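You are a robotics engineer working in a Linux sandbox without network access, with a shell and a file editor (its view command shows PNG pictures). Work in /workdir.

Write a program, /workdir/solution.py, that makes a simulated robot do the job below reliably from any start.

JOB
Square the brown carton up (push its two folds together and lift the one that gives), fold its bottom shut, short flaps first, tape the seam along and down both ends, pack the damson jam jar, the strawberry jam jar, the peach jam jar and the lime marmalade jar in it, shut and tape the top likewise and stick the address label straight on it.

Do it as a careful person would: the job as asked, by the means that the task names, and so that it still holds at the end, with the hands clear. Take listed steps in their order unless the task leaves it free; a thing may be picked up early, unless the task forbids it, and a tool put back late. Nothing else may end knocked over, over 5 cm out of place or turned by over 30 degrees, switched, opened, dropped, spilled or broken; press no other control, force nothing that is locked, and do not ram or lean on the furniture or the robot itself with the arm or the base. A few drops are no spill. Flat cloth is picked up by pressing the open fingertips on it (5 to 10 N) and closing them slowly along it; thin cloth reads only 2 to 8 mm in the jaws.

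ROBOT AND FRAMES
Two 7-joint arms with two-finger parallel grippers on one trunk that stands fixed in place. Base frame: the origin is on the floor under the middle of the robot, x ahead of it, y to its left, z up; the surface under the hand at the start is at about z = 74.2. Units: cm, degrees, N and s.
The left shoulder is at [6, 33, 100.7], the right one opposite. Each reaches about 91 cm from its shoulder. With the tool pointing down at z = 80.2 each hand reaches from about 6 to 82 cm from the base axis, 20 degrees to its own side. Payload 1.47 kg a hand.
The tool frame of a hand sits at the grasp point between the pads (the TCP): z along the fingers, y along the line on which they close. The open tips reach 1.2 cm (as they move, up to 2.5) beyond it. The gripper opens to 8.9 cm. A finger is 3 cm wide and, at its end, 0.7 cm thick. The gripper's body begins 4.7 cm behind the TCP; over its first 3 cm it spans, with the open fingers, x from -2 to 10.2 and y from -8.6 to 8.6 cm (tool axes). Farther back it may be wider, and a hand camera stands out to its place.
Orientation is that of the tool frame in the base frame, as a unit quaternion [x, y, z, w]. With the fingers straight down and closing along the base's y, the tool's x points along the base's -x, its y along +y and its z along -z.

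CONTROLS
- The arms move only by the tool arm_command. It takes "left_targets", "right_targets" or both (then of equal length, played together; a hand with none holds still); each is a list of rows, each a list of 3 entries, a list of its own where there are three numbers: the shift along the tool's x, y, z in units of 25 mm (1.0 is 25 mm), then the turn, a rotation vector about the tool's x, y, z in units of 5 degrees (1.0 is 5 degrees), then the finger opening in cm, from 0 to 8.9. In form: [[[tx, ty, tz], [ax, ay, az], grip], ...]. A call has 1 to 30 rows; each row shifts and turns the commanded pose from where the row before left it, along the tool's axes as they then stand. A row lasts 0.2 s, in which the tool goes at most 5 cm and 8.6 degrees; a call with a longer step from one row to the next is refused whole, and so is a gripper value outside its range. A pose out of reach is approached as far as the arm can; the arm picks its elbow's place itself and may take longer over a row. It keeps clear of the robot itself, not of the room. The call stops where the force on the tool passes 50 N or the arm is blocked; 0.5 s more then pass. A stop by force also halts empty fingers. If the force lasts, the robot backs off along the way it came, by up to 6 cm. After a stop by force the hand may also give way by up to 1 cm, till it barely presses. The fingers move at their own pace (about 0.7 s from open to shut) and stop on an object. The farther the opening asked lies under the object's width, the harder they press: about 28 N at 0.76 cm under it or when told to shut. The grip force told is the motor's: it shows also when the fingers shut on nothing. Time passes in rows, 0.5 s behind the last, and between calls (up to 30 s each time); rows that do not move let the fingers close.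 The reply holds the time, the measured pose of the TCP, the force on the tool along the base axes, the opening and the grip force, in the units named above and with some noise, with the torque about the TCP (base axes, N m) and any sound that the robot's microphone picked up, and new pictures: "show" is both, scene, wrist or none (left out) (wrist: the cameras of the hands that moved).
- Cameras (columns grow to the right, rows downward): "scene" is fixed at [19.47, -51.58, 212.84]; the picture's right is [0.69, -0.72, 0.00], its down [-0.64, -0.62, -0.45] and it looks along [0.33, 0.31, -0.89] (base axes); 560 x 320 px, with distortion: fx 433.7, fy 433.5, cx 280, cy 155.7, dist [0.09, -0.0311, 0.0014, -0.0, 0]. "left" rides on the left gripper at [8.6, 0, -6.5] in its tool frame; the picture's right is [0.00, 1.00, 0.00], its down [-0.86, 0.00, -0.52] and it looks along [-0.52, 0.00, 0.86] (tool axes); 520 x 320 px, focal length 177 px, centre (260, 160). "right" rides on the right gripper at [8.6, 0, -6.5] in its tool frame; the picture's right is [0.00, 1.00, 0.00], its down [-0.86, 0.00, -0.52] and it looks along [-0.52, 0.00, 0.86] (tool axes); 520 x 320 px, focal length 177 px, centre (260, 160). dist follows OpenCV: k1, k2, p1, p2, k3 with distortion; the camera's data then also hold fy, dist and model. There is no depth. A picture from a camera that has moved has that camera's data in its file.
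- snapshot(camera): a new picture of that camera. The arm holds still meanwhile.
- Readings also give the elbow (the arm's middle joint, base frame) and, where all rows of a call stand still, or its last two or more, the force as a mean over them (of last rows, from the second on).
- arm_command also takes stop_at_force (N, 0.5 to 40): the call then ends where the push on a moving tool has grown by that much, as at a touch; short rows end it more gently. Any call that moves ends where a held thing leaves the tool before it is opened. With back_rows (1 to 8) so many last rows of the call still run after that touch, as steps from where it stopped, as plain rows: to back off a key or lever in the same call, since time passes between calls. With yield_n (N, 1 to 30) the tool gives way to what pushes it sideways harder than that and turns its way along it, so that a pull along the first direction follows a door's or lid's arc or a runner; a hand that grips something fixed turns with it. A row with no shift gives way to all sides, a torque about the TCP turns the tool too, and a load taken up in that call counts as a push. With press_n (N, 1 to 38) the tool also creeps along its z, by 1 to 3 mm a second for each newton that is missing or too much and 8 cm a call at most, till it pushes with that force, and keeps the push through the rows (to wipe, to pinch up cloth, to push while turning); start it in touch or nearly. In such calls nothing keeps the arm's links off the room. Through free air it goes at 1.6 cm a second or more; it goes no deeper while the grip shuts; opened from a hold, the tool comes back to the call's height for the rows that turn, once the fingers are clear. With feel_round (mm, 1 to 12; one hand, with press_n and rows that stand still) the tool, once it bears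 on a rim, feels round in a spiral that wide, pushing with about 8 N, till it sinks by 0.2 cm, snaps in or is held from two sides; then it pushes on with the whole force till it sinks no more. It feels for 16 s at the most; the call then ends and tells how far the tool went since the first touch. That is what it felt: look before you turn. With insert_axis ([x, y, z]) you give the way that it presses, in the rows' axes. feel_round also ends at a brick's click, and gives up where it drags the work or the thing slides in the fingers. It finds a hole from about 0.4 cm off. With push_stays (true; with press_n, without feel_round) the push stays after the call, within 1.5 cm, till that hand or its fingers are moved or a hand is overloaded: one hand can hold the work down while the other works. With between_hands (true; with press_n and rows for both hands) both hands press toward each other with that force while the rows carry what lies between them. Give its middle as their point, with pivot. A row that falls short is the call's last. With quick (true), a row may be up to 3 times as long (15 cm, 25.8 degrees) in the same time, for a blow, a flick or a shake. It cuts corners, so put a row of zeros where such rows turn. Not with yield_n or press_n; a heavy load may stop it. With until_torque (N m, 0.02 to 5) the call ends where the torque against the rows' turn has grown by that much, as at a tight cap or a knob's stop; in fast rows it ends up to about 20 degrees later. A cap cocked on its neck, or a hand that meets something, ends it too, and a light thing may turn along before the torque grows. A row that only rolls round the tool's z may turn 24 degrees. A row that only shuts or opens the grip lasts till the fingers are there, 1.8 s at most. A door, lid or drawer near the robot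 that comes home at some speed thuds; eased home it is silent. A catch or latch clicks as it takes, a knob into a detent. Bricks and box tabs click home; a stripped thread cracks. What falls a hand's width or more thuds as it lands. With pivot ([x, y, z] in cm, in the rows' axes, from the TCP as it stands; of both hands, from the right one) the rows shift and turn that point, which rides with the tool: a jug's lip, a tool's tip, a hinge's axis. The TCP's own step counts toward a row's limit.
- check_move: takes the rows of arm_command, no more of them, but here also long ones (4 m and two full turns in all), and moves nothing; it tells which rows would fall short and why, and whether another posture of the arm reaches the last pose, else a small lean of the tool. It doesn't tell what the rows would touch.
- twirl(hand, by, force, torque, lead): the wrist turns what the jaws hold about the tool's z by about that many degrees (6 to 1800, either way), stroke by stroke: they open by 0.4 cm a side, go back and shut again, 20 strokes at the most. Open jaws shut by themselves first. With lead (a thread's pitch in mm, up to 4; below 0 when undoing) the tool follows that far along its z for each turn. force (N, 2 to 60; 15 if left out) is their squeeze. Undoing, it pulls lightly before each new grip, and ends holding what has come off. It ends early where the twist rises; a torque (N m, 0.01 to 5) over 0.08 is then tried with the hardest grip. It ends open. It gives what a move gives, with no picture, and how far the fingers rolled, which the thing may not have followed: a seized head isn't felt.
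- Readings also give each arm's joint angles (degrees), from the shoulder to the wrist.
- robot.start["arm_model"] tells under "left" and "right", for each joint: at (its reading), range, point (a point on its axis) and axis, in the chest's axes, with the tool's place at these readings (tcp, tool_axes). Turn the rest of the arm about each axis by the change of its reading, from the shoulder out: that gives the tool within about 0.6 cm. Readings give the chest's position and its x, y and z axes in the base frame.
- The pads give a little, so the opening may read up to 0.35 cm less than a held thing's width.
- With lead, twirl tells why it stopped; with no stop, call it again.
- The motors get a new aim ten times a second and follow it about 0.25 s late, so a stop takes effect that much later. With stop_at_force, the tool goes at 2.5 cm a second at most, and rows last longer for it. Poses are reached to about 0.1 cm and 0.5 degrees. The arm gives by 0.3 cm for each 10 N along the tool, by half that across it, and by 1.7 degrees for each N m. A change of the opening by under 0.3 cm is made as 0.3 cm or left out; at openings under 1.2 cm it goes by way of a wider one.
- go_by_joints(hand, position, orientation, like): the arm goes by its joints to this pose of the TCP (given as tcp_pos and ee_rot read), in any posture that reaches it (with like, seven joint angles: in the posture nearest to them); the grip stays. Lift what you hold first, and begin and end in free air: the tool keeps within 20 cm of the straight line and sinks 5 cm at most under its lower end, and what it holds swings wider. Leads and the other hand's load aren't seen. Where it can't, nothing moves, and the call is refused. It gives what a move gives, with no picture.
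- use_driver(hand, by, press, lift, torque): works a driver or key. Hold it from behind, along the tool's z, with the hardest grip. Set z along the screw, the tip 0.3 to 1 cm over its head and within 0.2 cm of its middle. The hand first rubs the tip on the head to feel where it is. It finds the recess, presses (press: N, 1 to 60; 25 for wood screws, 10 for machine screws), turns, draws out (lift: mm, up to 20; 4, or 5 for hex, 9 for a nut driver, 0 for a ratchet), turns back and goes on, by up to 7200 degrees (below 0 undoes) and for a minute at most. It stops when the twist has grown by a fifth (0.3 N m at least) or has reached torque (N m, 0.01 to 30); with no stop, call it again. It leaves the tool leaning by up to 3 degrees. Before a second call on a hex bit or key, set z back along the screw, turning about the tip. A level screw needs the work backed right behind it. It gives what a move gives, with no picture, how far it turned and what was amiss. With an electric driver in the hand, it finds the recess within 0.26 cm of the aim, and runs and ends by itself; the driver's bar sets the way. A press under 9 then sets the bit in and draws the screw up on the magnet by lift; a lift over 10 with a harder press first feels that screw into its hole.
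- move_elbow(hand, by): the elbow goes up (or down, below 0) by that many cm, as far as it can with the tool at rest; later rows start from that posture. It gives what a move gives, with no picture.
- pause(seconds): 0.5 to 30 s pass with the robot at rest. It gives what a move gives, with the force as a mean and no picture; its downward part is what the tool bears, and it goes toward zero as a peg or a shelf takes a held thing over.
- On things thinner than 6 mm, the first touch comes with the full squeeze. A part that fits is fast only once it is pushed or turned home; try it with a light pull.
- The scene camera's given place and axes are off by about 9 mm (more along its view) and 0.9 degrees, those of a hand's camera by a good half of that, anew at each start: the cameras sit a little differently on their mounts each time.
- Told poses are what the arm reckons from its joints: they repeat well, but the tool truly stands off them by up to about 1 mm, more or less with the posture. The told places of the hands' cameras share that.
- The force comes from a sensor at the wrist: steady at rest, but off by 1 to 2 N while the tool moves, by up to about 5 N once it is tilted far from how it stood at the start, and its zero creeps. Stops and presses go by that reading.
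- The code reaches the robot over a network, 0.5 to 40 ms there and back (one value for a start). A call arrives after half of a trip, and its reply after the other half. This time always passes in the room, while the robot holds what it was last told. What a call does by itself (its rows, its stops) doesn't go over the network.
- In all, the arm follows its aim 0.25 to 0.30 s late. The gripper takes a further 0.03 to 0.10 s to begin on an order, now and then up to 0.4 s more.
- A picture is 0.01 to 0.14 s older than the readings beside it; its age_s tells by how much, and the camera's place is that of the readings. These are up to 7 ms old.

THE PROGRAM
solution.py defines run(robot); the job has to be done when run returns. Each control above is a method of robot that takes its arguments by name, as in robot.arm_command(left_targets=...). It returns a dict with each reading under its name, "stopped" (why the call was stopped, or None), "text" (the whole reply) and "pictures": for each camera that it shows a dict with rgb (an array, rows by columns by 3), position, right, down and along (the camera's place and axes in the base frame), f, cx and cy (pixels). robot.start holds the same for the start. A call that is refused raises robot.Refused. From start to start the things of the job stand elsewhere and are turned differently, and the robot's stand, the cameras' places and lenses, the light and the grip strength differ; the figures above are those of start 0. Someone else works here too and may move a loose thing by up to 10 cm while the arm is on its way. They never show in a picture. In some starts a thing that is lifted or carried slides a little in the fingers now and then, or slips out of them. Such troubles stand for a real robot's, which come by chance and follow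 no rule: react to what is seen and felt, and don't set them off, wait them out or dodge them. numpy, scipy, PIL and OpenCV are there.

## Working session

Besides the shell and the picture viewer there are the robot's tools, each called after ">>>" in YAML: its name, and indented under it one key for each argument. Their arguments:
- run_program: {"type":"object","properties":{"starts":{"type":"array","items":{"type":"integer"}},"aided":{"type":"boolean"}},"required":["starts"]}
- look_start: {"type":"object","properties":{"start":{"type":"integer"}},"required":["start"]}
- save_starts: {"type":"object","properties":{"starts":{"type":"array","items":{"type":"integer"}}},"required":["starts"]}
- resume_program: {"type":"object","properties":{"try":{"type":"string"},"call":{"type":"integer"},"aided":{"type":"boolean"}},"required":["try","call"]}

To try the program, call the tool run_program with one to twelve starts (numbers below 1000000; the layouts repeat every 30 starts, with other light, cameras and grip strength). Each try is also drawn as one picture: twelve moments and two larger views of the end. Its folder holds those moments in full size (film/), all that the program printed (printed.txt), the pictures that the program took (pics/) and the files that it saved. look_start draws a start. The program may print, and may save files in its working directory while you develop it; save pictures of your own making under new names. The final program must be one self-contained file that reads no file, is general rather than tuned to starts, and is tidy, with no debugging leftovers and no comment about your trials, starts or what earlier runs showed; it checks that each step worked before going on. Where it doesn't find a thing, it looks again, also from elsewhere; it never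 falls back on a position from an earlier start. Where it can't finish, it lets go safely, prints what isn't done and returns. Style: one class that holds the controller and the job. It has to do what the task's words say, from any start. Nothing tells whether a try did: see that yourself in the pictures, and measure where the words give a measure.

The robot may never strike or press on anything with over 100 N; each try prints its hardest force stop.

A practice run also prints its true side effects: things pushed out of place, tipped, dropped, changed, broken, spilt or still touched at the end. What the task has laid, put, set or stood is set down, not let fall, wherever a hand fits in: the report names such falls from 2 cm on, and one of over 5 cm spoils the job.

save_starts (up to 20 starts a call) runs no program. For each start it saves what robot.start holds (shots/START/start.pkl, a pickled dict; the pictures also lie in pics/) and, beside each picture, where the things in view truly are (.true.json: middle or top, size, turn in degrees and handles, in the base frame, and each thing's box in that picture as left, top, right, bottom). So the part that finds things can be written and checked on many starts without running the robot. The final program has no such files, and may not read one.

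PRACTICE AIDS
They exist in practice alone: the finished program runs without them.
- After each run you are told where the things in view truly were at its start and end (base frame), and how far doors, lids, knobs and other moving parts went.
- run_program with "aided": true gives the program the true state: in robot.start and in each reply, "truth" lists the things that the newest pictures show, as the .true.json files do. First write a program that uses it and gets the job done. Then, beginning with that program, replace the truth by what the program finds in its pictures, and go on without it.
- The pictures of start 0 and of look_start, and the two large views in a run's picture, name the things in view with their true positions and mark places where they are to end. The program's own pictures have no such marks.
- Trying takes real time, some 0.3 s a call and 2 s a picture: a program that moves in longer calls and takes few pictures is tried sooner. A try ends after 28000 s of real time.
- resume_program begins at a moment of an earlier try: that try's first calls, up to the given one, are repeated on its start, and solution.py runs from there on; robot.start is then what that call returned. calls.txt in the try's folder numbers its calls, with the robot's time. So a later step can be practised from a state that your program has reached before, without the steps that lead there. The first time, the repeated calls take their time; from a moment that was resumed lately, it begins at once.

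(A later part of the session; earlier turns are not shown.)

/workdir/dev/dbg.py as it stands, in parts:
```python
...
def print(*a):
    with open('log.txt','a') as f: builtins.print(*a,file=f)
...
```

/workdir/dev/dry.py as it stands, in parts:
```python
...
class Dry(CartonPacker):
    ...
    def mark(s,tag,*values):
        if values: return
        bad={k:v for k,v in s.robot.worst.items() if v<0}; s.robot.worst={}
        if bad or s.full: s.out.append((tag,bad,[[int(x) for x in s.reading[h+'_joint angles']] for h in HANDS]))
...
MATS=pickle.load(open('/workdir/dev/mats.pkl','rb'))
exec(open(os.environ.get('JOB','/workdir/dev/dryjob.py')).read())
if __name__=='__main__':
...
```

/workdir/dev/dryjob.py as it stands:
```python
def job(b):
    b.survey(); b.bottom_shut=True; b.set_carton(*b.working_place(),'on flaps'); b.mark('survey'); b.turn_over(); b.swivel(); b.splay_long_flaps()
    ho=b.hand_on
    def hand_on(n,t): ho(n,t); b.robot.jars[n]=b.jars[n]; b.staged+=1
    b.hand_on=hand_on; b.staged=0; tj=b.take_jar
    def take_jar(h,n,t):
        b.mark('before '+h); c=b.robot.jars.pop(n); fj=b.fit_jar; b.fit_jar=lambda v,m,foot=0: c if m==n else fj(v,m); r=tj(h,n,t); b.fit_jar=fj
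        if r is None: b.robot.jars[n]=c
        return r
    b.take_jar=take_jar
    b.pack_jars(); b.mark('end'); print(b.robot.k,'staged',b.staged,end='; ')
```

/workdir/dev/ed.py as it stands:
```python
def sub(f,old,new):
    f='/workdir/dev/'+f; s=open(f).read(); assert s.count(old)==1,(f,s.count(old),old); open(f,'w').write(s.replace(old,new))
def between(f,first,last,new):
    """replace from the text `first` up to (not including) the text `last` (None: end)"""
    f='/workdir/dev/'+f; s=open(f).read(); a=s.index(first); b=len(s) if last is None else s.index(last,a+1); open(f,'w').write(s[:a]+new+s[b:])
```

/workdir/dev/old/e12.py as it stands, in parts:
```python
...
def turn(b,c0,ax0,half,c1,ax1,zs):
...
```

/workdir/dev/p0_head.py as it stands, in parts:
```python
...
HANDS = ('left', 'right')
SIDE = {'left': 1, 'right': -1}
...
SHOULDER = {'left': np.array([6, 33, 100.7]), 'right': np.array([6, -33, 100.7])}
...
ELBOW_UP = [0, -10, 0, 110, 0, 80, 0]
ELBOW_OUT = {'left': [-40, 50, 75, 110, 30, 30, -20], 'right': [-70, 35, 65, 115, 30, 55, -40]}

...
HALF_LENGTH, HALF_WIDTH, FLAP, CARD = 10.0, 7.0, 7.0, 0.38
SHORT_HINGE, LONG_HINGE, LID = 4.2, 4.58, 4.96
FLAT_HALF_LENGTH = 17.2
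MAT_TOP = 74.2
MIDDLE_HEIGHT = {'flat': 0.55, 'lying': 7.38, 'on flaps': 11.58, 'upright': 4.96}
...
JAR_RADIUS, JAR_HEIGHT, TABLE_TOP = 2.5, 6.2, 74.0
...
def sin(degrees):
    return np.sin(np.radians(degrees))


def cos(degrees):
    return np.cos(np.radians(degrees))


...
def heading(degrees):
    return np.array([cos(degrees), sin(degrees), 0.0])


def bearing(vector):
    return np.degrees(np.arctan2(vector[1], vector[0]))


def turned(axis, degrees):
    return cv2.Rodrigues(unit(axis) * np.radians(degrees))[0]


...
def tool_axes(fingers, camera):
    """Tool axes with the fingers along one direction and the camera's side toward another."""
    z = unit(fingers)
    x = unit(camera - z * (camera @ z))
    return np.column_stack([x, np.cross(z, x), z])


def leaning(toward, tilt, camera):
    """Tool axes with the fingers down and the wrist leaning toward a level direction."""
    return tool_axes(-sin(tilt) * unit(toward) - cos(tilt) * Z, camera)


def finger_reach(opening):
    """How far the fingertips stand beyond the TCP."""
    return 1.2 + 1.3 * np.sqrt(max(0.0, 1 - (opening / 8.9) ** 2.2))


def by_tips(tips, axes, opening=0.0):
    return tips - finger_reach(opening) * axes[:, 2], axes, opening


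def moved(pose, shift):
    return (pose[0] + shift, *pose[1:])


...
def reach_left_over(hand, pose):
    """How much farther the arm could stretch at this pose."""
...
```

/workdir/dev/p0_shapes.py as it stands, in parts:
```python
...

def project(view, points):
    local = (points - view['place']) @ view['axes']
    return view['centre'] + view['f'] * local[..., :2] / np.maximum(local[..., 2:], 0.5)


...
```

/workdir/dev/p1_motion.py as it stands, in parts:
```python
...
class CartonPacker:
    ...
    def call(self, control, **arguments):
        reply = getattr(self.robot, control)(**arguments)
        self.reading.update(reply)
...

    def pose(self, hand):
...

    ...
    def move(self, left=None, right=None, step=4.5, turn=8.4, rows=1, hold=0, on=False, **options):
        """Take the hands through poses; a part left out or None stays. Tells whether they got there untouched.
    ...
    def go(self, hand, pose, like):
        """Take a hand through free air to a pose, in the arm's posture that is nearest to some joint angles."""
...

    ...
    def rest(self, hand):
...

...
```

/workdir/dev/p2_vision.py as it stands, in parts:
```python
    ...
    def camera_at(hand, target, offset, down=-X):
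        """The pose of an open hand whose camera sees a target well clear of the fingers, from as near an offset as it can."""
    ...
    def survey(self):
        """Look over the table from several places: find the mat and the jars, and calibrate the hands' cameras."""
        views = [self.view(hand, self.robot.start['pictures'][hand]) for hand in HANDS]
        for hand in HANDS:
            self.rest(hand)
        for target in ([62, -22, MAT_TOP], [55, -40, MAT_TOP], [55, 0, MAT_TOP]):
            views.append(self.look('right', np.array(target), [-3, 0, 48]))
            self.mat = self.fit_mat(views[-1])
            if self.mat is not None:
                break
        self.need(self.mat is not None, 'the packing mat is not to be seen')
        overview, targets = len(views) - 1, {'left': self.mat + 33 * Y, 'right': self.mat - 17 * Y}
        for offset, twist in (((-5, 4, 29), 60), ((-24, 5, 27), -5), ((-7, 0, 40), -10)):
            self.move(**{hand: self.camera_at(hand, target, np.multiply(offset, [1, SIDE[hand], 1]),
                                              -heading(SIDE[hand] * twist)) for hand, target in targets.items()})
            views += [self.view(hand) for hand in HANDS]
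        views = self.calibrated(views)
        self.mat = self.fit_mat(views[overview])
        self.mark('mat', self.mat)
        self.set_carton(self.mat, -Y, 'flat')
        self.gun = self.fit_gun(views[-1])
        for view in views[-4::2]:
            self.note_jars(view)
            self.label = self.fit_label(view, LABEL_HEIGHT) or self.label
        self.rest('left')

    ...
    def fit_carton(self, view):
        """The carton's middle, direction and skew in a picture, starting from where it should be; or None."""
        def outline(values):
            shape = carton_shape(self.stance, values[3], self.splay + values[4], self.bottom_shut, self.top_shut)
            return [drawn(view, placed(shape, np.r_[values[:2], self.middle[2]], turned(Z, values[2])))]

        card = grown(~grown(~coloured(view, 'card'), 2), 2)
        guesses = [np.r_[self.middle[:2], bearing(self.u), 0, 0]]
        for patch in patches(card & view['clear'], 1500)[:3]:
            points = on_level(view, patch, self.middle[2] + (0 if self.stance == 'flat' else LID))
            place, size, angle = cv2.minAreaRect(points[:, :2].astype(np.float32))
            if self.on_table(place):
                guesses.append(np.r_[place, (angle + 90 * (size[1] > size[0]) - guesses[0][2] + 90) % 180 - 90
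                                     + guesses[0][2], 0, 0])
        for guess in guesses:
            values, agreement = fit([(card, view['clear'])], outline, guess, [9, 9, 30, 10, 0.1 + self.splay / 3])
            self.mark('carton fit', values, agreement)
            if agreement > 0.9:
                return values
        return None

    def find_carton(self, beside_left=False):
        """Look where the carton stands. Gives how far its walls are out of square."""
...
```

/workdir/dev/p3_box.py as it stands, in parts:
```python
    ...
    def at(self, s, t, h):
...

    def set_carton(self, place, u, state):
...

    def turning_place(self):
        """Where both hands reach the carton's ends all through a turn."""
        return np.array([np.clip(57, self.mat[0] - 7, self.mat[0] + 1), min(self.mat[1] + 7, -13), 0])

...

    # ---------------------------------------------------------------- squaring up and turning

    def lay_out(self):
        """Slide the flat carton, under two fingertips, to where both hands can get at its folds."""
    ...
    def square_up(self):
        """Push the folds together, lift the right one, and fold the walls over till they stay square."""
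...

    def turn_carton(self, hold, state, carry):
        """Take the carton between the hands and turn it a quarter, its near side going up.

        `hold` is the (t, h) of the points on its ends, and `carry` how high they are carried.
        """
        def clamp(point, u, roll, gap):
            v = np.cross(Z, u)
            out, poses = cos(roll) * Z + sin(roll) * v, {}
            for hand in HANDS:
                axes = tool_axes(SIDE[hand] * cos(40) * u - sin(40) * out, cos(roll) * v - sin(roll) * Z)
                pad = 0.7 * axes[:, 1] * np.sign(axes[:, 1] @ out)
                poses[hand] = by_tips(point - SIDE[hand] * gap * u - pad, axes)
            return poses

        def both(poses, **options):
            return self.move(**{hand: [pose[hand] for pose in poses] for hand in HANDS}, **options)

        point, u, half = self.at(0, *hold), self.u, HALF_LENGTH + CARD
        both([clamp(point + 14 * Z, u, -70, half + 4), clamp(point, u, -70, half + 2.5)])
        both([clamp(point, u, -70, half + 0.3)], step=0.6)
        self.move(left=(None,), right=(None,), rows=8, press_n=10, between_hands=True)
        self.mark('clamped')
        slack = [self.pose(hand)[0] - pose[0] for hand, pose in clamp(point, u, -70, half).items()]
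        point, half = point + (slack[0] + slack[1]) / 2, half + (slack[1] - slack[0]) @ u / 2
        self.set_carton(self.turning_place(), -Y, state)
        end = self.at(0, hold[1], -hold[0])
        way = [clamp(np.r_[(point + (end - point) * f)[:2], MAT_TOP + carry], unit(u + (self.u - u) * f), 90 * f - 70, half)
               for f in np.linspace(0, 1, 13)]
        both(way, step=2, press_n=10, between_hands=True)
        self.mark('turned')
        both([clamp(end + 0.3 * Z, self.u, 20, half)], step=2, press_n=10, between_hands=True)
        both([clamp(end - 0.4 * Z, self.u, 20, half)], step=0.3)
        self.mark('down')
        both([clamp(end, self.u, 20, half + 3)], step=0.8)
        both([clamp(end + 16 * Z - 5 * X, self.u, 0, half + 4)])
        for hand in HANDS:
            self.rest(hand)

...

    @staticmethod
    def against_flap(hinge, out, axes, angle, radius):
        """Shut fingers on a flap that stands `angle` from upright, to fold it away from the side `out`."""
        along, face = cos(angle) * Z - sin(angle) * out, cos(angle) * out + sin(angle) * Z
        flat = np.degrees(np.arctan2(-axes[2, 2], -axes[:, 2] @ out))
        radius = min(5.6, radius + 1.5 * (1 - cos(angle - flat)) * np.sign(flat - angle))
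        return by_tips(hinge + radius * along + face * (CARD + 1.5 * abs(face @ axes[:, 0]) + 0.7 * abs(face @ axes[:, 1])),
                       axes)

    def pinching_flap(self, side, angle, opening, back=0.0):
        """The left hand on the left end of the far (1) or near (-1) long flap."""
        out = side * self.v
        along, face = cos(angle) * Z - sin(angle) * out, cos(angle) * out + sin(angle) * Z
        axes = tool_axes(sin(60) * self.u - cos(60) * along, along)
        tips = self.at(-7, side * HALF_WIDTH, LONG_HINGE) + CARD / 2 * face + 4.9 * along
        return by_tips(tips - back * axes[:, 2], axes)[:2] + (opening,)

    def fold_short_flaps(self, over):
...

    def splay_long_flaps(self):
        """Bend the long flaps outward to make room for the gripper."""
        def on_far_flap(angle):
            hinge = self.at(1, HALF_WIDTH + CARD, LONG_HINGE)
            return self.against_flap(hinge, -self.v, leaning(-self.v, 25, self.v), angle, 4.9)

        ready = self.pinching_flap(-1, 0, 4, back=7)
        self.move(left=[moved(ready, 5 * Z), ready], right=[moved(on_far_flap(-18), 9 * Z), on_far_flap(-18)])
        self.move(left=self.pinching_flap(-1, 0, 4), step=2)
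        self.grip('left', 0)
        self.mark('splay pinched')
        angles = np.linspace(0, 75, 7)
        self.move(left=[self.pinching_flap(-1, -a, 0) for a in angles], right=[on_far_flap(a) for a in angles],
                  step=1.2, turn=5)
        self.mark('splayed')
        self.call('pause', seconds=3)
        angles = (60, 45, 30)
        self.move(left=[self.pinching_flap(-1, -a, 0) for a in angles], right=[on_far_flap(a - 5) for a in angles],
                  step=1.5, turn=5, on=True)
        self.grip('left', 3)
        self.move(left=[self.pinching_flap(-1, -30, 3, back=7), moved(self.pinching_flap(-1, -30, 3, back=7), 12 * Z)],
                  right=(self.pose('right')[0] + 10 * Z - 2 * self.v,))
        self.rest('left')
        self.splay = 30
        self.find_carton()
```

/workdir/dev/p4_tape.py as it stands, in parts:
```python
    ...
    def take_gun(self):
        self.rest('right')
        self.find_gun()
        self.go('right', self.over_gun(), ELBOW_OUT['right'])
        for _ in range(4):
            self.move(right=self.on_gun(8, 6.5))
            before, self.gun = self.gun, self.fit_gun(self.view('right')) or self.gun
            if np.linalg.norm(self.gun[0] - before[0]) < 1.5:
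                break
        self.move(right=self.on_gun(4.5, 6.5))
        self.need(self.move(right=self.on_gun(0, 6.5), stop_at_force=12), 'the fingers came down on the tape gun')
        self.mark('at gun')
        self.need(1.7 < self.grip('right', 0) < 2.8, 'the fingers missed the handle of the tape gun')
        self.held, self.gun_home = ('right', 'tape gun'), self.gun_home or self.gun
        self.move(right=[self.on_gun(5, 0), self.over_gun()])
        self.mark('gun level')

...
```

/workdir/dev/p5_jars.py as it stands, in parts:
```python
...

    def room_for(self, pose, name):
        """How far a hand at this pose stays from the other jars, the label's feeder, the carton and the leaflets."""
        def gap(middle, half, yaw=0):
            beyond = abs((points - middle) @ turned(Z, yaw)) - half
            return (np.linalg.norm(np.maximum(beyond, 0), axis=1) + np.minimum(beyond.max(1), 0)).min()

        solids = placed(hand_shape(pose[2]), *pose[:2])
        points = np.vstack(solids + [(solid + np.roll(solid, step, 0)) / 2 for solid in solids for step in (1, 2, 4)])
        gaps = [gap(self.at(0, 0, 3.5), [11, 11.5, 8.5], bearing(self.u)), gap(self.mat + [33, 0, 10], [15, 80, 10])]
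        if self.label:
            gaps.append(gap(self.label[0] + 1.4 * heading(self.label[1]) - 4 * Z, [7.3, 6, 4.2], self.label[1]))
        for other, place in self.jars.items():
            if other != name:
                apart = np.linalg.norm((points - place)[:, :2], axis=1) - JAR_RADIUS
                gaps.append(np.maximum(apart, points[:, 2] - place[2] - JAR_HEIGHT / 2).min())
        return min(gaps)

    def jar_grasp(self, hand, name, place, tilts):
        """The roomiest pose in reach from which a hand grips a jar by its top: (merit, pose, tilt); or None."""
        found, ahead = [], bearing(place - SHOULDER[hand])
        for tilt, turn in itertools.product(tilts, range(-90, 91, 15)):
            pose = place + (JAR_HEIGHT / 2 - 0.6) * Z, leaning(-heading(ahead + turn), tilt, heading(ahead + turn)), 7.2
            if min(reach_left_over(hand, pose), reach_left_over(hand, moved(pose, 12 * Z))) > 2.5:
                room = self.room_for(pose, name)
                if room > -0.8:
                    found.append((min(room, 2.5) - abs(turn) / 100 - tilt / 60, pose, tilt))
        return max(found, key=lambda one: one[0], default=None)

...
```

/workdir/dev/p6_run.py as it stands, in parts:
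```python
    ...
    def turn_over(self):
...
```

```bash
cd /workdir && python3 - <<'E'
exec(open('dev/ed.py').read())
between('p3_box.py','    def turning_place(self):','    # ---------------------------------------------------------------- squaring','''    def room_for(self, pose, touching):
        """How far a hand at this pose stays from the things on the table, but for the one that it is to touch."""
        def gap(middle, half, yaw=0):
            beyond = abs((points - middle) @ turned(Z, yaw)) - half
            return (np.linalg.norm(np.maximum(beyond, 0), axis=1) + np.minimum(beyond.max(1), 0)).min()

        points = pose[0] + hand_outline(pose[2]) @ pose[1].T
        gaps = {'leaflets': gap(self.mat + [33, 0, 10], [15, 80, 10]),
                'carton': gap(self.at(0, 0, 3.3), [10.4, 7.4 + FLAP * sin(self.splay), 8.3], bearing(self.u))}
        if self.gun:
            gaps['tape gun'] = gap(self.gun[0], [15.3, 6.3, 2.9], self.gun[1])
        if self.label:
            gaps['feeder'] = gap(self.label[0] + 1.4 * heading(self.label[1]) - 4 * Z, [7.3, 6, 4.2], self.label[1])
        for name, place in self.jars.items():
            apart = np.linalg.norm((points - place)[:, :2], axis=1) - JAR_RADIUS
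            gaps[name] = np.maximum(apart, points[:, 2] - place[2] - JAR_HEIGHT / 2).min()
        return min(size for name, size in gaps.items() if name != touching)

    def best_on_mat(self, merit):
        return max((self.mat + [x, y, 0] for x in range(-8, 5) for y in range(-5, 8)), key=merit)

    def turning_place(self):
        """Where both hands have reach and room at the carton's ends all through a turn."""
        def merit(place):
            poses = [item for roll in (-70, 20) for item in self.clamping(place + 7.4 * Z, -Y, roll, 12).items()]
            spare = [min(reach_left_over(hand, pose) - 1.5, self.room_for(pose, 'carton'), 3) for hand, pose in poses]
            return min(spare) + 0.1 * sum(spare) - 0.03 * np.linalg.norm(place[:2] - [57, self.mat[1]])

        return self.best_on_mat(merit)

    def working_place(self):
        """Place and direction of the carton that suit the left hand's hold and the right hand's pass with the gun."""
        def merit(place):
            left, right = (np.linalg.norm((place - SHOULDER[hand])[:2]) for hand in HANDS)
            jars = min((np.linalg.norm((place - jar)[:2]) for jar in self.jars.values()), default=30)
            return -(max(0, left - 77) ** 2 + 2 * (right - 55.5) ** 2 + 2 * max(0, 25 - jars) ** 2
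                     + 0.05 * (place[1] - self.mat[1]) ** 2 + 30 * (place[0] < self.mat[0] - 7))

        place = self.best_on_mat(merit)
        return place, heading(bearing(place - SHOULDER['right']) - 53)

''')
between('p3_box.py','    def turn_carton(self','        def both(poses','''    @staticmethod
    def clamping(point, u, roll, gap):
        """Both hands' shut fingers on the carton's ends, `gap` from a point between them and rolled about u."""
        v = np.cross(Z, u)
        out, poses = cos(roll) * Z + sin(roll) * v, {}
        for hand in HANDS:
            axes = tool_axes(SIDE[hand] * cos(40) * u - sin(40) * out, cos(roll) * v - sin(roll) * Z)
            pad = 0.7 * axes[:, 1] * np.sign(axes[:, 1] @ out)
            poses[hand] = by_tips(point - SIDE[hand] * gap * u - pad, axes)
        return poses

    def turn_carton(self, hold, state, carry):
        """Take the carton between the hands and turn it a quarter, its near side going up.

        `hold` is the (t, h) of the points on its ends, and `carry` how high they are carried.
        """
''')
sub('p3_box.py',"point, u, half = self.at(0, *hold), self.u, HALF_LENGTH + CARD","clamp, point, u, half = self.clamping, self.at(0, *hold), self.u, HALF_LENGTH + CARD")
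between('p3_box.py','    def splay_long_flaps',None,'''    def splay_long_flaps(self):
        """Bend both long flaps outward at once, to make room for the gripper."""
        u, v = self.u, self.v
        axes = {'left': leaning(-u, 40, v), 'right': leaning(-v, 8, -v)}

        def way(hand, angles):
            hinge = self.at(0, SIDE[hand] * (HALF_WIDTH + CARD), LONG_HINGE)
            return [self.against_flap(hinge, -SIDE[hand] * v, axes[hand], angle, 4.9) for angle in angles]

        self.move(**{hand: [moved(way(hand, [-14])[0], 6 * Z)] + way(hand, [-14]) for hand in HANDS})
        self.mark('splay ready')
        self.move(**{hand: way(hand, np.linspace(0, 75, 6)) for hand in HANDS}, step=1.2)
        self.mark('splayed')
        self.call('pause', seconds=3)
        self.move(**{hand: way(hand, (60, 45, 30, 15)) for hand in HANDS}, step=1.5, on=True)
        self.move(left=(self.pose('left')[0] + 12 * Z - 6 * u + 6 * v,), right=(self.pose('right')[0] + 10 * Z,))
        self.rest('left')
        self.splay = 30
        self.find_carton()
''')
between('p5_jars.py','    def room_for','    def jar_grasp','')
sub('p0_shapes.py','def project(view','''def hand_outline(opening):
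    """Points on the outside of a hand and its wrist."""
    tip, links = finger_reach(opening), 5 + 3.6 * opening / 8.9
    parts = [((-1.5, 1.5), (opening / 2 + 0.7,), (tip,)), ((-1.5, 1.5), (opening / 2 + 1.2,), (tip - 3,)),
             ((-1.8, 1.8), (links,), (-4.3, -6)), ((-2.3, 2.3), (0, 2.6, 5.2), (-4.7,)), ((-6,), (2,), (-9, -12)),
             ((-3.8, 0, 3.8), (0, 4), (-9, -12, -15)), ((7, 10.2), (0, 2.3, 4.5), (-5.5, -9)),
             ((-4.8, 0, 4.8), (0, 4.5), (-18, -21, -24, -27))]
    return np.array([(x, side * y, z) for part in parts for x, y, z in itertools.product(*part) for side in (-1, 1)])


def project(view''')
sub('p2_vision.py','if agreement > 0.9:','if agreement > 0.85:')
sub('dryjob.py',"b.mark('survey');","b.mark('survey'); print(b.robot.k,'turn',(b.turning_place()-b.mat)[:2],'work',(b.working_place()[0]-b.mat)[:2],end=' ');")
sub('dryjob.py',"end='; '","flush=True")
E
time python3 dev/dry.py 2>&1 | cut -c1-200
```

```text
4 turn [-8.  0.] work [-2.  1.] 4 staged 2
0 turn [-8.  5.] work [-2.  1.] 0 staged 2
5 turn [-1. -1.] work [4. 6.] 5 staged 0
1 turn [-8. -1.] work [4. 2.] 1 staged 0
6 turn [-8. -3.] work [-3. -1.] 6 staged 2
2 turn [-8. -1.] work [-6.  0.] 2 staged 2
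7 turn [-8.  1.] work [-6.  2.] 7 staged 2
3 turn [-8.  0.] work [4. 2.] 3 staged 2
8 turn [-8. -1.] work [-1.  6.] 8 staged 2
12 turn [-8. -3.] work [-6. -2.] 12 staged 2
9 turn [-8.  0.] work [-1.  7.] 9 staged 0
13 turn [-8. -3.] work [-7.  1.] 13 staged 2
14 turn [-8.  0.] work [3. 1.] 14 staged 1
10 turn [-8. -1.] work [-7. -3.] 10 staged 3
15 turn [-8. -1.] work [-6.  7.] 15 staged 0
11 turn [-8.  0.] work [-1.  3.] 11 staged 1
16 turn [-8. -3.] work [-6.  2.] 16 staged 2
20 turn [-8.  7.] work [-7.  6.] 20 staged 2
17 turn [-8.  0.] work [-1.  6.] 17 staged 1
21 turn [-8. -1.] work [-7.  1.] 21 staged 3
18 turn [-8.  4.] work [-1. -1.] 18 staged 1
22 turn [-8.  0.] work [-7.  2.] 22 staged 2
19 turn [-8.  2.] work [-8. -2.] 19 staged 3
23 turn [-8. -1.] work [-2.  1.] 23 staged 1
28 turn [-8.  6.] work [-7.  3.] 28 staged 1
24 turn [-7.  7.] work [-7. -3.] 24 staged 3
29 turn [-8. -1.] work [4. 4.] 29 staged 1
25 turn [-8. -1.] work [-7. -3.] 25 staged 3
26 turn [-8. -3.] work [-7.  0.] 26 staged 2
27 turn [-8.  0.] work [-7. -3.] 27 staged 3
clamped | L J5 | n=28 9:-5.0 29:-5.0 1:-5.0 8:-4.9 3:-4.8
turned | L J5 | n=28 9:-5.0 29:-5.0 1:-4.9 8:-4.8 3:-4.7
clamped | L strawberry | n=4 20:-1.7 5:-1.0 0:-0.6 24:-0.5
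view lying | L lime | n=5 7:-1.4 20:-1.1 2:-0.8 19:-0.6 24:-0.5
view upright | L lime | n=5 7:-1.4 20:-1.0 2:-0.8 19:-0.6 24:-0.5
view on flaps | L go box | n=3 6:-1.7 4:-0.7 23:-0.6
view lying | L feeder | n=7 28:-1.1 8:-0.9 21:-0.6 10:-0.6 24:-0.5
view upright | L feeder | n=7 28:-1.1 8:-0.9 21:-0.6 10:-0.6 24:-0.5
view flat | L ik | n=6 25:-3.4 10:-3.3 27:-3.3 24:-3.2 6:-0.4
down | L lime | n=3 24:-1.3 28:-0.6 7:-0.3
jar gripped | R peach | n=1 7:-0.3
jar gripped | L lime | n=1 7:-0.4
jar gripped | L feeder | n=3 8:-0.5 13:-0.5 7:-0.5
jar gripped | L stand | n=1 8:-0.4
clamped | L ik | n=2 29:-2.0 9:-1.1
turned | L ik | n=2 9:-4.9 29:-2.3
down | L ik | n=1 9:-4.2
view upright | L ik | n=1 9:-3.7
view flat | L J5 | n=5 10:-1.5 25:-1.5 24:-1.4 27:-1.4 19:-1.4
clamped | L J1 | n=1 14:-1.1
clamped | R J4 | n=1 14:-0.5
turned | L J1 | n=1 14:-2.7
down | L J1 | n=1 14:-2.8
view upright | L J1 | n=1 14:-2.1
view on flaps | L reach | n=1 15:-0.0
down | L strawberry | n=1 18:-1.0
down | L peach | n=1 18:-0.6
view lying | L peach | n=1 18:-0.2
view upright | L peach | n=1 18:-0.2
view flat | L J7 | n=1 19:-1.0
view lying | R reach | n=1 19:-0.4
turned | R ik | n=2 19:-12.8 24:-4.1
turned | R J6 | n=2 19:-1.0 24:-1.0
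down | R ik | n=2 19:-12.0 24:-4.9
down | R J6 | n=2 19:-1.0 24:-1.0
view upright | R ik | n=2 24:-33.7 19:-10.4
view upright | R reach | n=1 19:-0.4
view upright | R J6 | n=2 19:-1.0 24:-1.0
down | L feeder | n=2 28:-1.2 24:-0.6
turned | R J7 | n=1 24:-2.0
down | R J7 | n=1 24:-2.0
view upright | R J4 | n=1 24:-1.0
view upright | R J7 | n=1 24:-2.0
view upright | R table | n=1 24:-5.2
jar gripped | L peach | n=1 26:-0.1
clamped | L damson | n=1 28:-1.7
splay ready | L reach | n=1 28:-0.3
splayed | L reach | n=1 28:-1.2
view upright | L reach | n=1 28:-1.0
clamped | L J7 | n=1 29:-1.6
turned | L J7 | n=1 29:-1.5
real	1m11.937s
user	2m12.283s
sys	0m0.298s
```

```bash
cd /workdir && python3 - <<'E'
exec(open('dev/ed.py').read())
sub('p3_box.py',"self.room_for(pose, 'carton'), 3) for","self.room_for(pose, 'carton'), 2) for")
sub('p3_box.py',"return min(spare) + 0.1 * sum(spare) - 0.03 * np.linalg.norm(place[:2] - [57, self.mat[1]])","return min(spare) + 0.1 * sum(spare) - 0.03 * (place[0] - 57) ** 2 - 0.004 * (place[1] - self.mat[1]) ** 2")
sub('p3_box.py',"both([clamp(end, self.u, 20, half + 3)], step=0.8)","both([clamp(end, self.u, 20, half + 1.6)], step=0.8)")
E
grep -E "clamped|turned|down" runs/050*/log.txt | cut -c1-220; FULL=1 python3 dev/dry.py 19 9 2>&1 | grep -vE "jar|before|over carton" | cut -c1-220
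```

```text
44 clamped L[-10.5,0.8,1.3] F[-9.9,-0.2,2.8] w0.0 [-20,92,71,120,-6,-49,-66] R[10.6,0.6,1.4] F[9.0,1.4,2.8] w0.0 [79,-89,-109,137,-12,11,-78]
45 turned L[-10.6,1.4,3.4] F[-10.2,-0.5,-0.1] w0.0 [-13,40,39,92,35,56,7] R[10.5,1.1,3.5] F[11.4,0.6,1.0] w0.0 [124,-50,-118,94,7,73,7]
47 down L[-10.6,1.3,-0.6] F[-12.3,-0.6,4.4] w0.0 [-12,44,38,93,34,53,4] R[10.4,1.3,-0.6] F[9.3,0.6,6.0] w0.0 [125,-55,-120,95,5,69,5]
9 turn [-8.  0.] work [-1.  7.] 9 staged 0
19 turn [-8.  2.] work [-8. -2.] 19 staged 3
19 [ 76.1 -18.   74.2] 131 calls 234 s
   view flat {} [[37,-22,-16,128,-6,73,-155],[82,-29,-48,119,-21,81,-138]]
   view flat {} [[37,-22,-16,128,-6,73,-155],[82,-29,-48,119,-21,81,-138]]
   view flat {} [[-1,-29,-2,119,-1,90,-3],[4,-13,9,110,-2,64,14]]
   view flat {} [[11,29,13,84,-23,54,95],[0,20,3,99,-12,43,71]]
   view flat {} [[11,29,13,84,-23,54,95],[0,20,3,99,-12,43,71]]
   view flat {'L J5': -1.4, 'L J7': -1.0} [[10,-3,6,142,-157,17,170],[-40,-6,31,146,133,24,-135]]
   view flat {} [[10,-3,6,142,-157,17,170],[-40,-6,31,146,133,24,-135]]
   view flat {'L ik': -0.0} [[15,6,2,105,-7,42,11],[-47,2,43,110,3,41,-16]]
   view flat {} [[15,6,2,105,-7,42,11],[-47,2,43,110,3,41,-16]]
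   survey {} [[-1,-29,-2,119,-1,90,-3],[-47,2,43,110,3,41,-16]]
   view on flaps {} [[-1,-29,-2,119,-1,90,-3],[-39,-3,53,105,-2,56,15]]
   on lid {} [[25,32,16,96,-23,13,105],[-37,39,51,88,-16,46,-36]]
   swivelled {} [[-7,60,58,65,-14,52,30],[-21,17,33,110,-25,32,28]]
   view on flaps {} [[-1,-29,-2,119,-1,90,-3],[-21,0,42,102,-8,57,23]]
   clamped {} [[30,37,-7,105,141,47,-138],[-32,34,20,114,97,57,-133]]
   turned {} [[19,59,-10,50,62,82,7],[-16,58,7,50,39,98,-5]]
   down {} [[19,66,-9,50,63,77,1],[-15,64,6,52,39,92,-10]]
   view lying {'R reach': -0.1} [[-1,-29,-2,119,-1,90,-3],[-25,-27,48,154,-18,0,46]]
   clamped {} [[33,40,-9,109,146,53,-142],[-14,63,-8,94,-73,-77,39]]
   turned {'R ik': -12.8, 'R J6': -1.0} [[20,61,-11,51,64,81,4],[-5,80,-41,27,-90,-95,156]]
   down {'R ik': -12.0, 'R J6': -1.0} [[20,66,-11,50,65,78,1],[-4,83,-42,27,-90,-95,163]]
   view upright {'R ik': -10.0, 'R reach': -0.1, 'R J6': -1.0} [[-1,-29,-2,119,-1,90,-3],[7,0,12,108,-9,50,24]]
   pinched {} [[-1,-29,-2,119,-1,90,-3],[11,23,6,97,-2,58,109]]
   view upright {} [[-1,-29,-2,119,-1,90,-3],[-1,-1,17,111,-6,49,18]]
   splay ready {} [[28,49,11,73,-11,18,91],[1,22,6,97,3,53,137]]
   splayed {} [[20,54,16,69,-9,18,82],[-3,14,5,113,6,45,129]]
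   view upright {} [[-1,-29,-2,119,-1,90,-3],[0,-1,16,111,-6,49,18]]
   view upright {} [[6,29,5,90,-3,60,1],[-1,-13,-2,102,0,90,-3]]
   view upright {} [[-1,-29,-2,119,-1,90,-3],[22,32,12,92,-29,40,51]]
   view upright {} [[-1,-29,-2,119,-1,90,-3],[22,44,20,75,-21,40,11]]
   view upright {} [[5,34,2,88,-2,36,1],[-1,-13,-2,102,0,90,-3]]
   view upright {} [[-1,-29,-2,119,-1,90,-3],[22,46,14,62,-11,71,-24]]
   view upright {} [[14,41,7,77,-15,42,25],[-1,-13,-2,102,0,90,-3]]
   view upright {} [[-1,-29,-2,119,-1,90,-3],[22,46,14,62,-11,71,-24]]
   end {} [[-1,-29,-2,119,-1,90,-3],[6,25,7,85,-14,62,-30]]
   end {} [[-1,-29,-2,119,-1,90,-3],[6,25,7,85,-14,62,-30]]
9 [ 61.1 -33.   74.2] 92 calls 173 s
   view flat {} [[43,-17,-7,116,-2,81,-142],[91,-45,-55,119,-36,90,-134]]
   view flat {} [[43,-17,-7,116,-2,81,-142],[91,-45,-55,119,-36,90,-134]]
   view flat {} [[-1,-29,-2,118,-1,90,-3],[4,-13,9,110,-2,64,14]]
   view flat {} [[13,22,33,97,-34,59,122],[-13,-3,-2,130,-2,34,47]]
   view flat {} [[13,22,33,97,-34,59,122],[-13,-3,-2,130,-2,34,47]]
   view flat {} [[11,-11,40,150,-99,31,140],[21,-36,-69,157,58,17,-104]]
   view flat {} [[11,-11,40,150,-99,31,140],[21,-36,-69,157,58,17,-104]]
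   view flat {} [[24,-4,15,116,-17,47,40],[-10,-18,-15,129,12,46,-43]]
   view flat {} [[24,-4,15,116,-17,47,40],[-10,-18,-15,129,12,46,-43]]
   survey {} [[-1,-29,-2,118,-1,90,-3],[-10,-18,-15,129,12,46,-43]]
   view on flaps {} [[-1,-29,-2,118,-1,90,-3],[-7,-20,15,122,3,56,6]]
   on lid {} [[28,30,20,99,-35,14,118],[-7,12,3,111,26,42,-65]]
   swivelled {} [[5,55,59,80,-25,35,54],[-12,-13,3,143,11,24,-18]]
   view on flaps {} [[-1,-29,-2,118,-1,90,-3],[-12,-35,9,134,7,60,-6]]
   clamped {'L J5': -4.9} [[57,35,-10,108,174,41,-154],[0,37,-48,124,93,104,-137]]
   turned {'L J5': -4.7} [[27,42,13,81,55,50,10],[1,51,-53,77,59,121,-43]]
   down {} [[26,50,14,80,58,46,2],[0,58,-50,79,62,115,-47]]
   view lying {} [[-1,-29,-2,118,-1,90,-3],[0,-41,0,161,0,31,0]]
   clamped {'L ik': -1.1, 'L J5': -5.0} [[50,38,0,111,175,47,-163],[65,-75,-111,132,10,35,-100]]
   turned {'L ik': -4.9, 'L J5': -5.0} [[23,94,129,30,92,-71,-128],[114,-51,-131,84,5,91,-10]]
   down {'L ik': -4.2} [[23,100,136,30,89,-73,-127],[116,-56,-133,84,3,86,-12]]
   view upright {'L ik': -3.7} [[-1,-29,-2,118,-1,90,-3],[0,-35,0,141,0,52,0]]
   pinched {} [[-1,-29,-2,118,-1,90,-3],[-18,-8,18,138,3,49,87]]
   view upright {} [[-1,-29,-2,118,-1,90,-3],[-11,-20,18,129,4,49,5]]
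   splay ready {} [[33,45,13,80,-20,16,101],[-24,7,28,119,2,47,136]]
   splayed {} [[24,49,18,78,-18,14,92],[-29,0,25,133,9,41,124]]
   view upright {} [[-1,-29,-2,118,-1,90,-3],[-10,-20,18,129,4,49,5]]
   view upright {} [[-1,-29,-2,118,-1,90,-3],[12,19,33,117,-23,25,16]]
   view upright {} [[-1,-29,-2,118,-1,90,-3],[-4,13,36,126,-18,21,13]]
   view upright {} [[-1,-29,-2,118,-1,90,-3],[22,52,35,59,-28,75,12]]
   view upright {} [[-1,-29,-2,118,-1,90,-3],[10,45,31,70,-23,70,41]]
   end {} [[-1,-29,-2,118,-1,90,-3],[-26,9,35,109,-18,56,-26]]
   end {} [[-1,-29,-2,118,-1,90,-3],[-26,9,35,109,-18,56,-26]]
```

```bash
cd /workdir && python3 - <<'E'
exec(open('dev/ed.py').read())
sub('p0_head.py',"ELBOW_OUT = {'left': [-40, 50, 75, 110, 30, 30, -20], 'right': [-70, 35, 65, 115, 30, 55, -40]}",
"ELBOW_OUT = [-70, 35, 65, 115, 30, 55, -40]\nELBOW_WIDE = {'left': [-30, 70, 75, 120, 0, -40, -65], 'right': [-75, 65, 70, 130, 0, -5, -75]}")
s=open('dev/p4_tape.py').read().replace("ELBOW_OUT['right']","ELBOW_OUT"); open('dev/p4_tape.py','w').write(s)
sub('p3_box.py',"        both([clamp(point + 14 * Z, u, -70, half + 4), clamp(point, u, -70, half + 2.5)])\n",
"""        for hand, pose in clamp(point + 18 * Z, u, -70, half + 5).items():
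            self.go(hand, pose, ELBOW_WIDE[hand])
        both([clamp(point + 9 * Z, u, -70, half + 3), clamp(point, u, -70, half + 2)])
""")
sub('p2_vision.py',"""            self.move(**{hand: self.camera_at(hand, target, np.multiply(offset, [1, SIDE[hand], 1]),
                                              -heading(SIDE[hand] * twist)) for hand, target in targets.items()})
""","""            for hand, target in targets.items():
                self.go(hand, self.camera_at(hand, target, np.multiply(offset, [1, SIDE[hand], 1]),
                                             -heading(SIDE[hand] * twist)), ELBOW_UP)
""")
E
python3 dev/dry.py 2>&1 | cut -c1-200 | awk '/staged/{printf "%s; ",$0;next}{print}' | sed 's/\. */ /g'; FULL=1 python3 dev/dry.py 19 9 2>&1 | grep -E "clamped|turned|down " | cut -c1-220
```

```text
0 turn [-8 5 ] work [-2 1 ] 0 staged 2; 4 turn [-8 0 ] work [-2 1 ] 4 staged 2; 1 turn [1 0 ] work [4 2 ] 1 staged 0; 5 turn [ 0 -1 ] work [4 6 ] 5 staged 0; 2 turn [-8 -1 ] work [-6 0 ] 2 staged 2; 6 turn [-8 -3 ] work [-3 -1 ] 6 staged 2; 3 turn [-7 2 ] work [4 2 ] 3 staged 2; 7 turn [-8 0 ] work [-6 2 ] 7 staged 2; 8 turn [-7 -1 ] work [-1 6 ] 8 staged 2; 12 turn [-8 -3 ] work [-6 -2 ] 12 staged 2; 9 turn [-8 0 ] work [-1 7 ] 9 staged 0; 13 turn [-8 -3 ] work [-7 1 ] 13 staged 2; 10 turn [-8 -1 ] work [-7 -3 ] 10 staged 3; 14 turn [3 0 ] work [3 1 ] 14 staged 1; 11 turn [-8 0 ] work [-1 3 ] 11 staged 1; 15 turn [-8 -1 ] work [-6 7 ] 15 staged 0; 16 turn [-8 -3 ] work [-6 2 ] 16 staged 2; 20 turn [-8 7 ] work [-7 6 ] 20 staged 2; 17 turn [-8 0 ] work [-1 6 ] 17 staged 1; 21 turn [-8 -1 ] work [-7 1 ] 21 staged 3; 18 turn [-6 -4 ] work [-1 -1 ] 18 staged 1; 22 turn [-8 0 ] work [-7 2 ] 22 staged 2; 19 turn [-8 2 ] work [-8 -2 ] 19 staged 3; 23 turn [-8 -1 ]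 work [-2 1 ] 23 staged 1; 24 turn [-7 7 ] work [-7 -3 ] 24 staged 3; 28 turn [-8 6 ] work [-7 3 ] 28 staged 1; 29 turn [-1 -1 ] work [4 4 ] 29 staged 1; 25 turn [-8 -1 ] work [-7 -3 ] 25 staged 3; 26 turn [-8 -3 ] work [-7 0 ] 26 staged 2; 27 turn [-8 0 ] work [-7 -3 ] 27 staged 3; clamped | L damson | n=3 28:-1 7 25:-1 2 0:-1 2
clamped | L strawberry | n=7 24:-2 3 20:-1 7 0:-1 5 4:-1 5 5:-0 8
clamped | L go box | n=4 24:-1 1 0:-0 6 27:-0 1 6:-0 1
clamped | R go box | n=30 14:-8 0 0:-7 9 17:-7 9 6:-7 9 24:-7 9
clamped | L peach | n=4 6:-1 5 23:-1 1 14:-0 8 1:-0 7
clamped | R table | n=8 18:-1 7 29:-1 7 9:-1 7 8:-1 7 5:-1 6
view on flaps | L go box | n=3 6:-1 7 4:-0 7 23:-0 6
view lying | L lime | n=3 20:-0 9 24:-0 8 7:-0 0
jar gripped | R peach | n=1 7:-0 3
jar gripped | L lime | n=1 7:-0 4
jar gripped | L feeder | n=3 8:-0 5 13:-0 5 7:-0 5
jar gripped | L stand | n=1 8:-0 4
clamped | L lime | n=1 14:-0 4
view flat | L torso | n=1 15:-1 0
view on flaps | L reach | n=1 15:-0 0
view lying | R reach | n=1 19:-0 1
view upright | R reach | n=1 19:-0 1
view upright | L lime | n=2 20:-0 8 24:-0 8
down | L lime | n=2 24:-1 3 28:-0 6
down | L feeder | n=2 28:-1 2 24:-0 6
view lying | L feeder | n=2 28:-1 1 24:-0 5
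view upright | L feeder | n=2 28:-1 1 24:-0 5
jar gripped | L peach | n=1 26:-0 1
splay ready | L reach | n=1 28:-0 3
splayed | L reach | n=1 28:-1 2
view upright | L reach | n=1 28:-1 0
   clamped {'R go box': -6.6} [[-29,88,73,111,-6,-29,-64],[-77,86,76,121,1,7,-82]]
   turned {} [[0,62,33,53,24,69,17],[-32,65,46,51,8,91,6]]
   down {} [[0,69,32,53,24,65,12],[-32,71,44,53,6,86,1]]
   clamped {'R go box': -3.5} [[-30,94,71,113,-11,-33,-66],[-80,90,72,124,0,6,-86]]
   turned {} [[0,64,33,54,25,67,15],[-32,66,44,53,8,89,4]]
   down {} [[0,68,32,53,25,65,12],[-32,70,43,53,7,86,1]]
   jar down {} [[23,50,7,73,-7,56,18],[-1,-13,-2,102,0,90,-3]]
   jar down {} [[-1,-29,-2,119,-1,90,-3],[-15,43,31,98,4,33,-43]]
   jar down {} [[-1,-29,-2,119,-1,90,-3],[-7,43,18,98,-17,16,-31]]
   jar down {} [[35,41,-5,96,-16,26,46],[-1,-13,-2,102,0,90,-3]]
   jar down {} [[-1,-29,-2,119,-1,90,-3],[0,40,12,89,1,57,-39]]
   jar down {} [[28,41,1,95,-25,27,52],[-1,-13,-2,102,0,90,-3]]
   jar down {} [[-1,-29,-2,119,-1,90,-3],[5,40,4,92,-18,40,-26]]
   clamped {'R go box': -7.4} [[1,83,68,110,0,-56,-56],[-115,81,74,131,-1,34,-86]]
   turned {} [[22,43,20,82,50,48,12],[-69,53,55,82,1,93,-5]]
   down {} [[22,51,21,81,52,43,5],[-67,59,51,84,-1,86,-8]]
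   clamped {'R table': -1.7, 'R go box': -7.3} [[3,89,66,110,-5,-60,-55],[-117,83,69,133,-3,35,-91]]
   turned {} [[21,46,21,82,50,46,9],[-67,54,53,84,1,90,-7]]
   down {} [[21,51,21,81,51,43,5],[-66,58,50,84,0,86,-9]]
   jar down {} [[-1,-29,-2,118,-1,90,-3],[-20,28,29,120,22,25,-56]]
   jar down {} [[-1,-29,-2,118,-1,90,-3],[-15,30,18,121,-16,6,-31]]
   jar down {} [[-1,-29,-2,118,-1,90,-3],[-27,30,35,114,-10,48,-31]]
   jar down {} [[-1,-29,-2,118,-1,90,-3],[-20,28,26,115,-37,35,-12]]
```

```bash
cd /workdir && python3 - <<'E'
exec(open('dev/ed.py').read())
sub('p3_box.py',"clamp(point + 18 * Z, u, -70, half + 5)","clamp(point + 28 * Z, u, -70, half + 8)")
s=open('dev/p3_box.py').read()
s=s.replace("(-70, 20)","(ROLL, ROLL + 90)").replace(" - 70,"," + ROLL,").replace("-70,","ROLL,").replace("self.u, 20,","self.u, ROLL + 90,")
open('dev/p3_box.py','w').write(s)
sub('p0_head.py',"FLAT_HALF_LENGTH = 17.2","FLAT_HALF_LENGTH = 17.2\nROLL = -62  # how far from upright the hands are rolled when they begin a quarter turn of the carton")
sub('p0_shapes.py',"((-4.8, 0, 4.8), (0, 4.5), (-18, -21, -24, -27))","((-4.8, 0, 4.8), (0, 4.5), (-18, -21)), ((-7, 0, 7), (0, 7), (-24, -28))")
E
cat > dev/dryjob.py <<'E'
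def job(b):
    b.survey(); b.find_carton(); b.lay_out(); b.square_up(); b.turn_carton((0,1.4),'on flaps',15.8); b.mark('T1'); b.bottom_shut=True; b.set_carton(*b.working_place(),'on flaps')
    print(b.robot.k,'turn',(b.turning_place()-b.mat)[:2],'staged',flush=True); b.turn_over()
E
python3 dev/dry.py 2>&1 | cut -c1-200 | awk '/staged/{printf "%s; ",$0;next}{print}' | sed 's/\. */ /g;s/ staged//g;s/turn //g'
```

```text
0 [-1 0 ]; 4 [-8 0 ]; 1 [3 0 ]; 5 [1 0 ]; 2 [-8 -1 ]; 6 [1 0 ]; 3 [-1 -1 ]; 7 [-7 -1 ]; 8 [-6 -1 ]; 12 [-8 -1 ]; 9 [-8 0 ]; 13 [-8 -1 ]; 10 [-8 -1 ]; 14 [1 0 ]; 11 [-8 0 ]; 15 [-8 0 ]; 16 [-8 0 ]; 20 [-8 7 ]; 17 [-8 0 ]; 21 [-8 -1 ]; 18 [-4 1 ]; 22 [-8 1 ]; 19 [-8 7 ]; 23 [-8 -1 ]; 24 [-8 -3 ]; 28 [-8 7 ]; 25 [-8 -1 ]; 29 [-3 0 ]; 26 [-8 -2 ]; 27 [-8 0 ]; floor | L table | n=30 20:-1 4 28:-1 4 15:-1 3 9:-1 2 19:-1 1
floor | R table | n=30 14:-0 7 1:-0 7 3:-0 7 29:-0 7 4:-0 7
flat | L table | n=30 20:-1 3 28:-1 3 15:-1 2 9:-1 1 19:-1 0
flat | R table | n=30 19:-0 6 20:-0 6 28:-0 6 6:-0 6 22:-0 6
lifted | L table | n=30 20:-1 3 28:-1 3 15:-1 2 9:-1 1 19:-1 0
eased | L table | n=30 20:-1 3 28:-1 3 15:-1 2 9:-1 1 19:-1 0
arc | L table | n=30 20:-1 4 28:-1 4 15:-1 3 9:-1 3 19:-1 2
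clamped | L strawberry | n=6 0:-1 6 20:-1 6 19:-1 6 24:-1 3 12:-0 1
clamped | R go box | n=30 29:-7 8 11:-7 8 17:-7 8 9:-7 8 5:-7 6
down | L lime | n=4 19:-2 3 20:-0 3 2:-0 0 28:-0 0
view lying | L lime | n=3 19:-2 0 20:-1 3 2:-0 0
view on flaps | L go box | n=2 4:-0 7 23:-0 6
clamped | L peach | n=2 6:-1 6 18:-1 6
floor | L strawberry | n=3 18:-0 7 12:-0 4 13:-0 1
flat | L strawberry | n=3 18:-0 7 12:-0 4 13:-0 1
lifted | L strawberry | n=3 18:-0 7 12:-0 4 13:-0 1
eased | L strawberry | n=3 18:-0 7 12:-0 4 13:-0 1
turned | L reach | n=4 19:-2 3 20:-1 4 28:-1 4 13:-0 7
turned | R reach | n=6 19:-2 6 20:-2 2 28:-2 2 13:-1 4 15:-1 0
down | L reach | n=4 19:-2 1 20:-1 2 28:-1 2 13:-0 5
down | R reach | n=6 19:-2 4 20:-1 9 28:-1 9 13:-1 1 15:-0 6
T1 | L reach | n=4 19:-1 9 20:-0 8 28:-0 8 13:-0 1
T1 | R reach | n=6 19:-2 7 20:-2 5 28:-2 5 13:-1 7 15:-1 4
view lying | R reach | n=5 19:-1 3 20:-1 2 28:-1 2 13:-0 4 15:-0 1
view upright | R reach | n=5 19:-1 3 20:-1 2 28:-1 2 13:-0 4 15:-0 1
view flat | L torso | n=1 15:-1 0
floor | L peach | n=1 18:-2 7
flat | L peach | n=1 18:-2 6
lifted | L peach | n=1 18:-2 6
eased | L peach | n=1 18:-2 6
arc | L strawberry | n=1 18:-0 5
arc | L peach | n=1 18:-2 6
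down | L strawberry | n=1 18:-1 0
view lying | L strawberry | n=1 18:-0 7
view lying | L feeder | n=2 28:-1 0 18:-0 1
view upright | L strawberry | n=1 18:-0 7
view upright | L feeder | n=2 28:-1 0 18:-0 1
T1 | R ik | n=3 28:-32 6 20:-32 5 19:-0 0
down | L feeder | n=3 28:-1 0 19:-0 2 20:-0 2
view lying | L reach | n=1 19:-0 6
view upright | L reach | n=1 19:-0 6
view upright | L lime | n=2 19:-1 9 20:-1 3
T1 | L feeder | n=2 28:-0 7 20:-0 0
T1 | R J4 | n=2 20:-1 0 28:-1 0
T1 | R go box | n=2 28:-3 2 20:-3 1
clamped | L damson | n=1 28:-1 6
```

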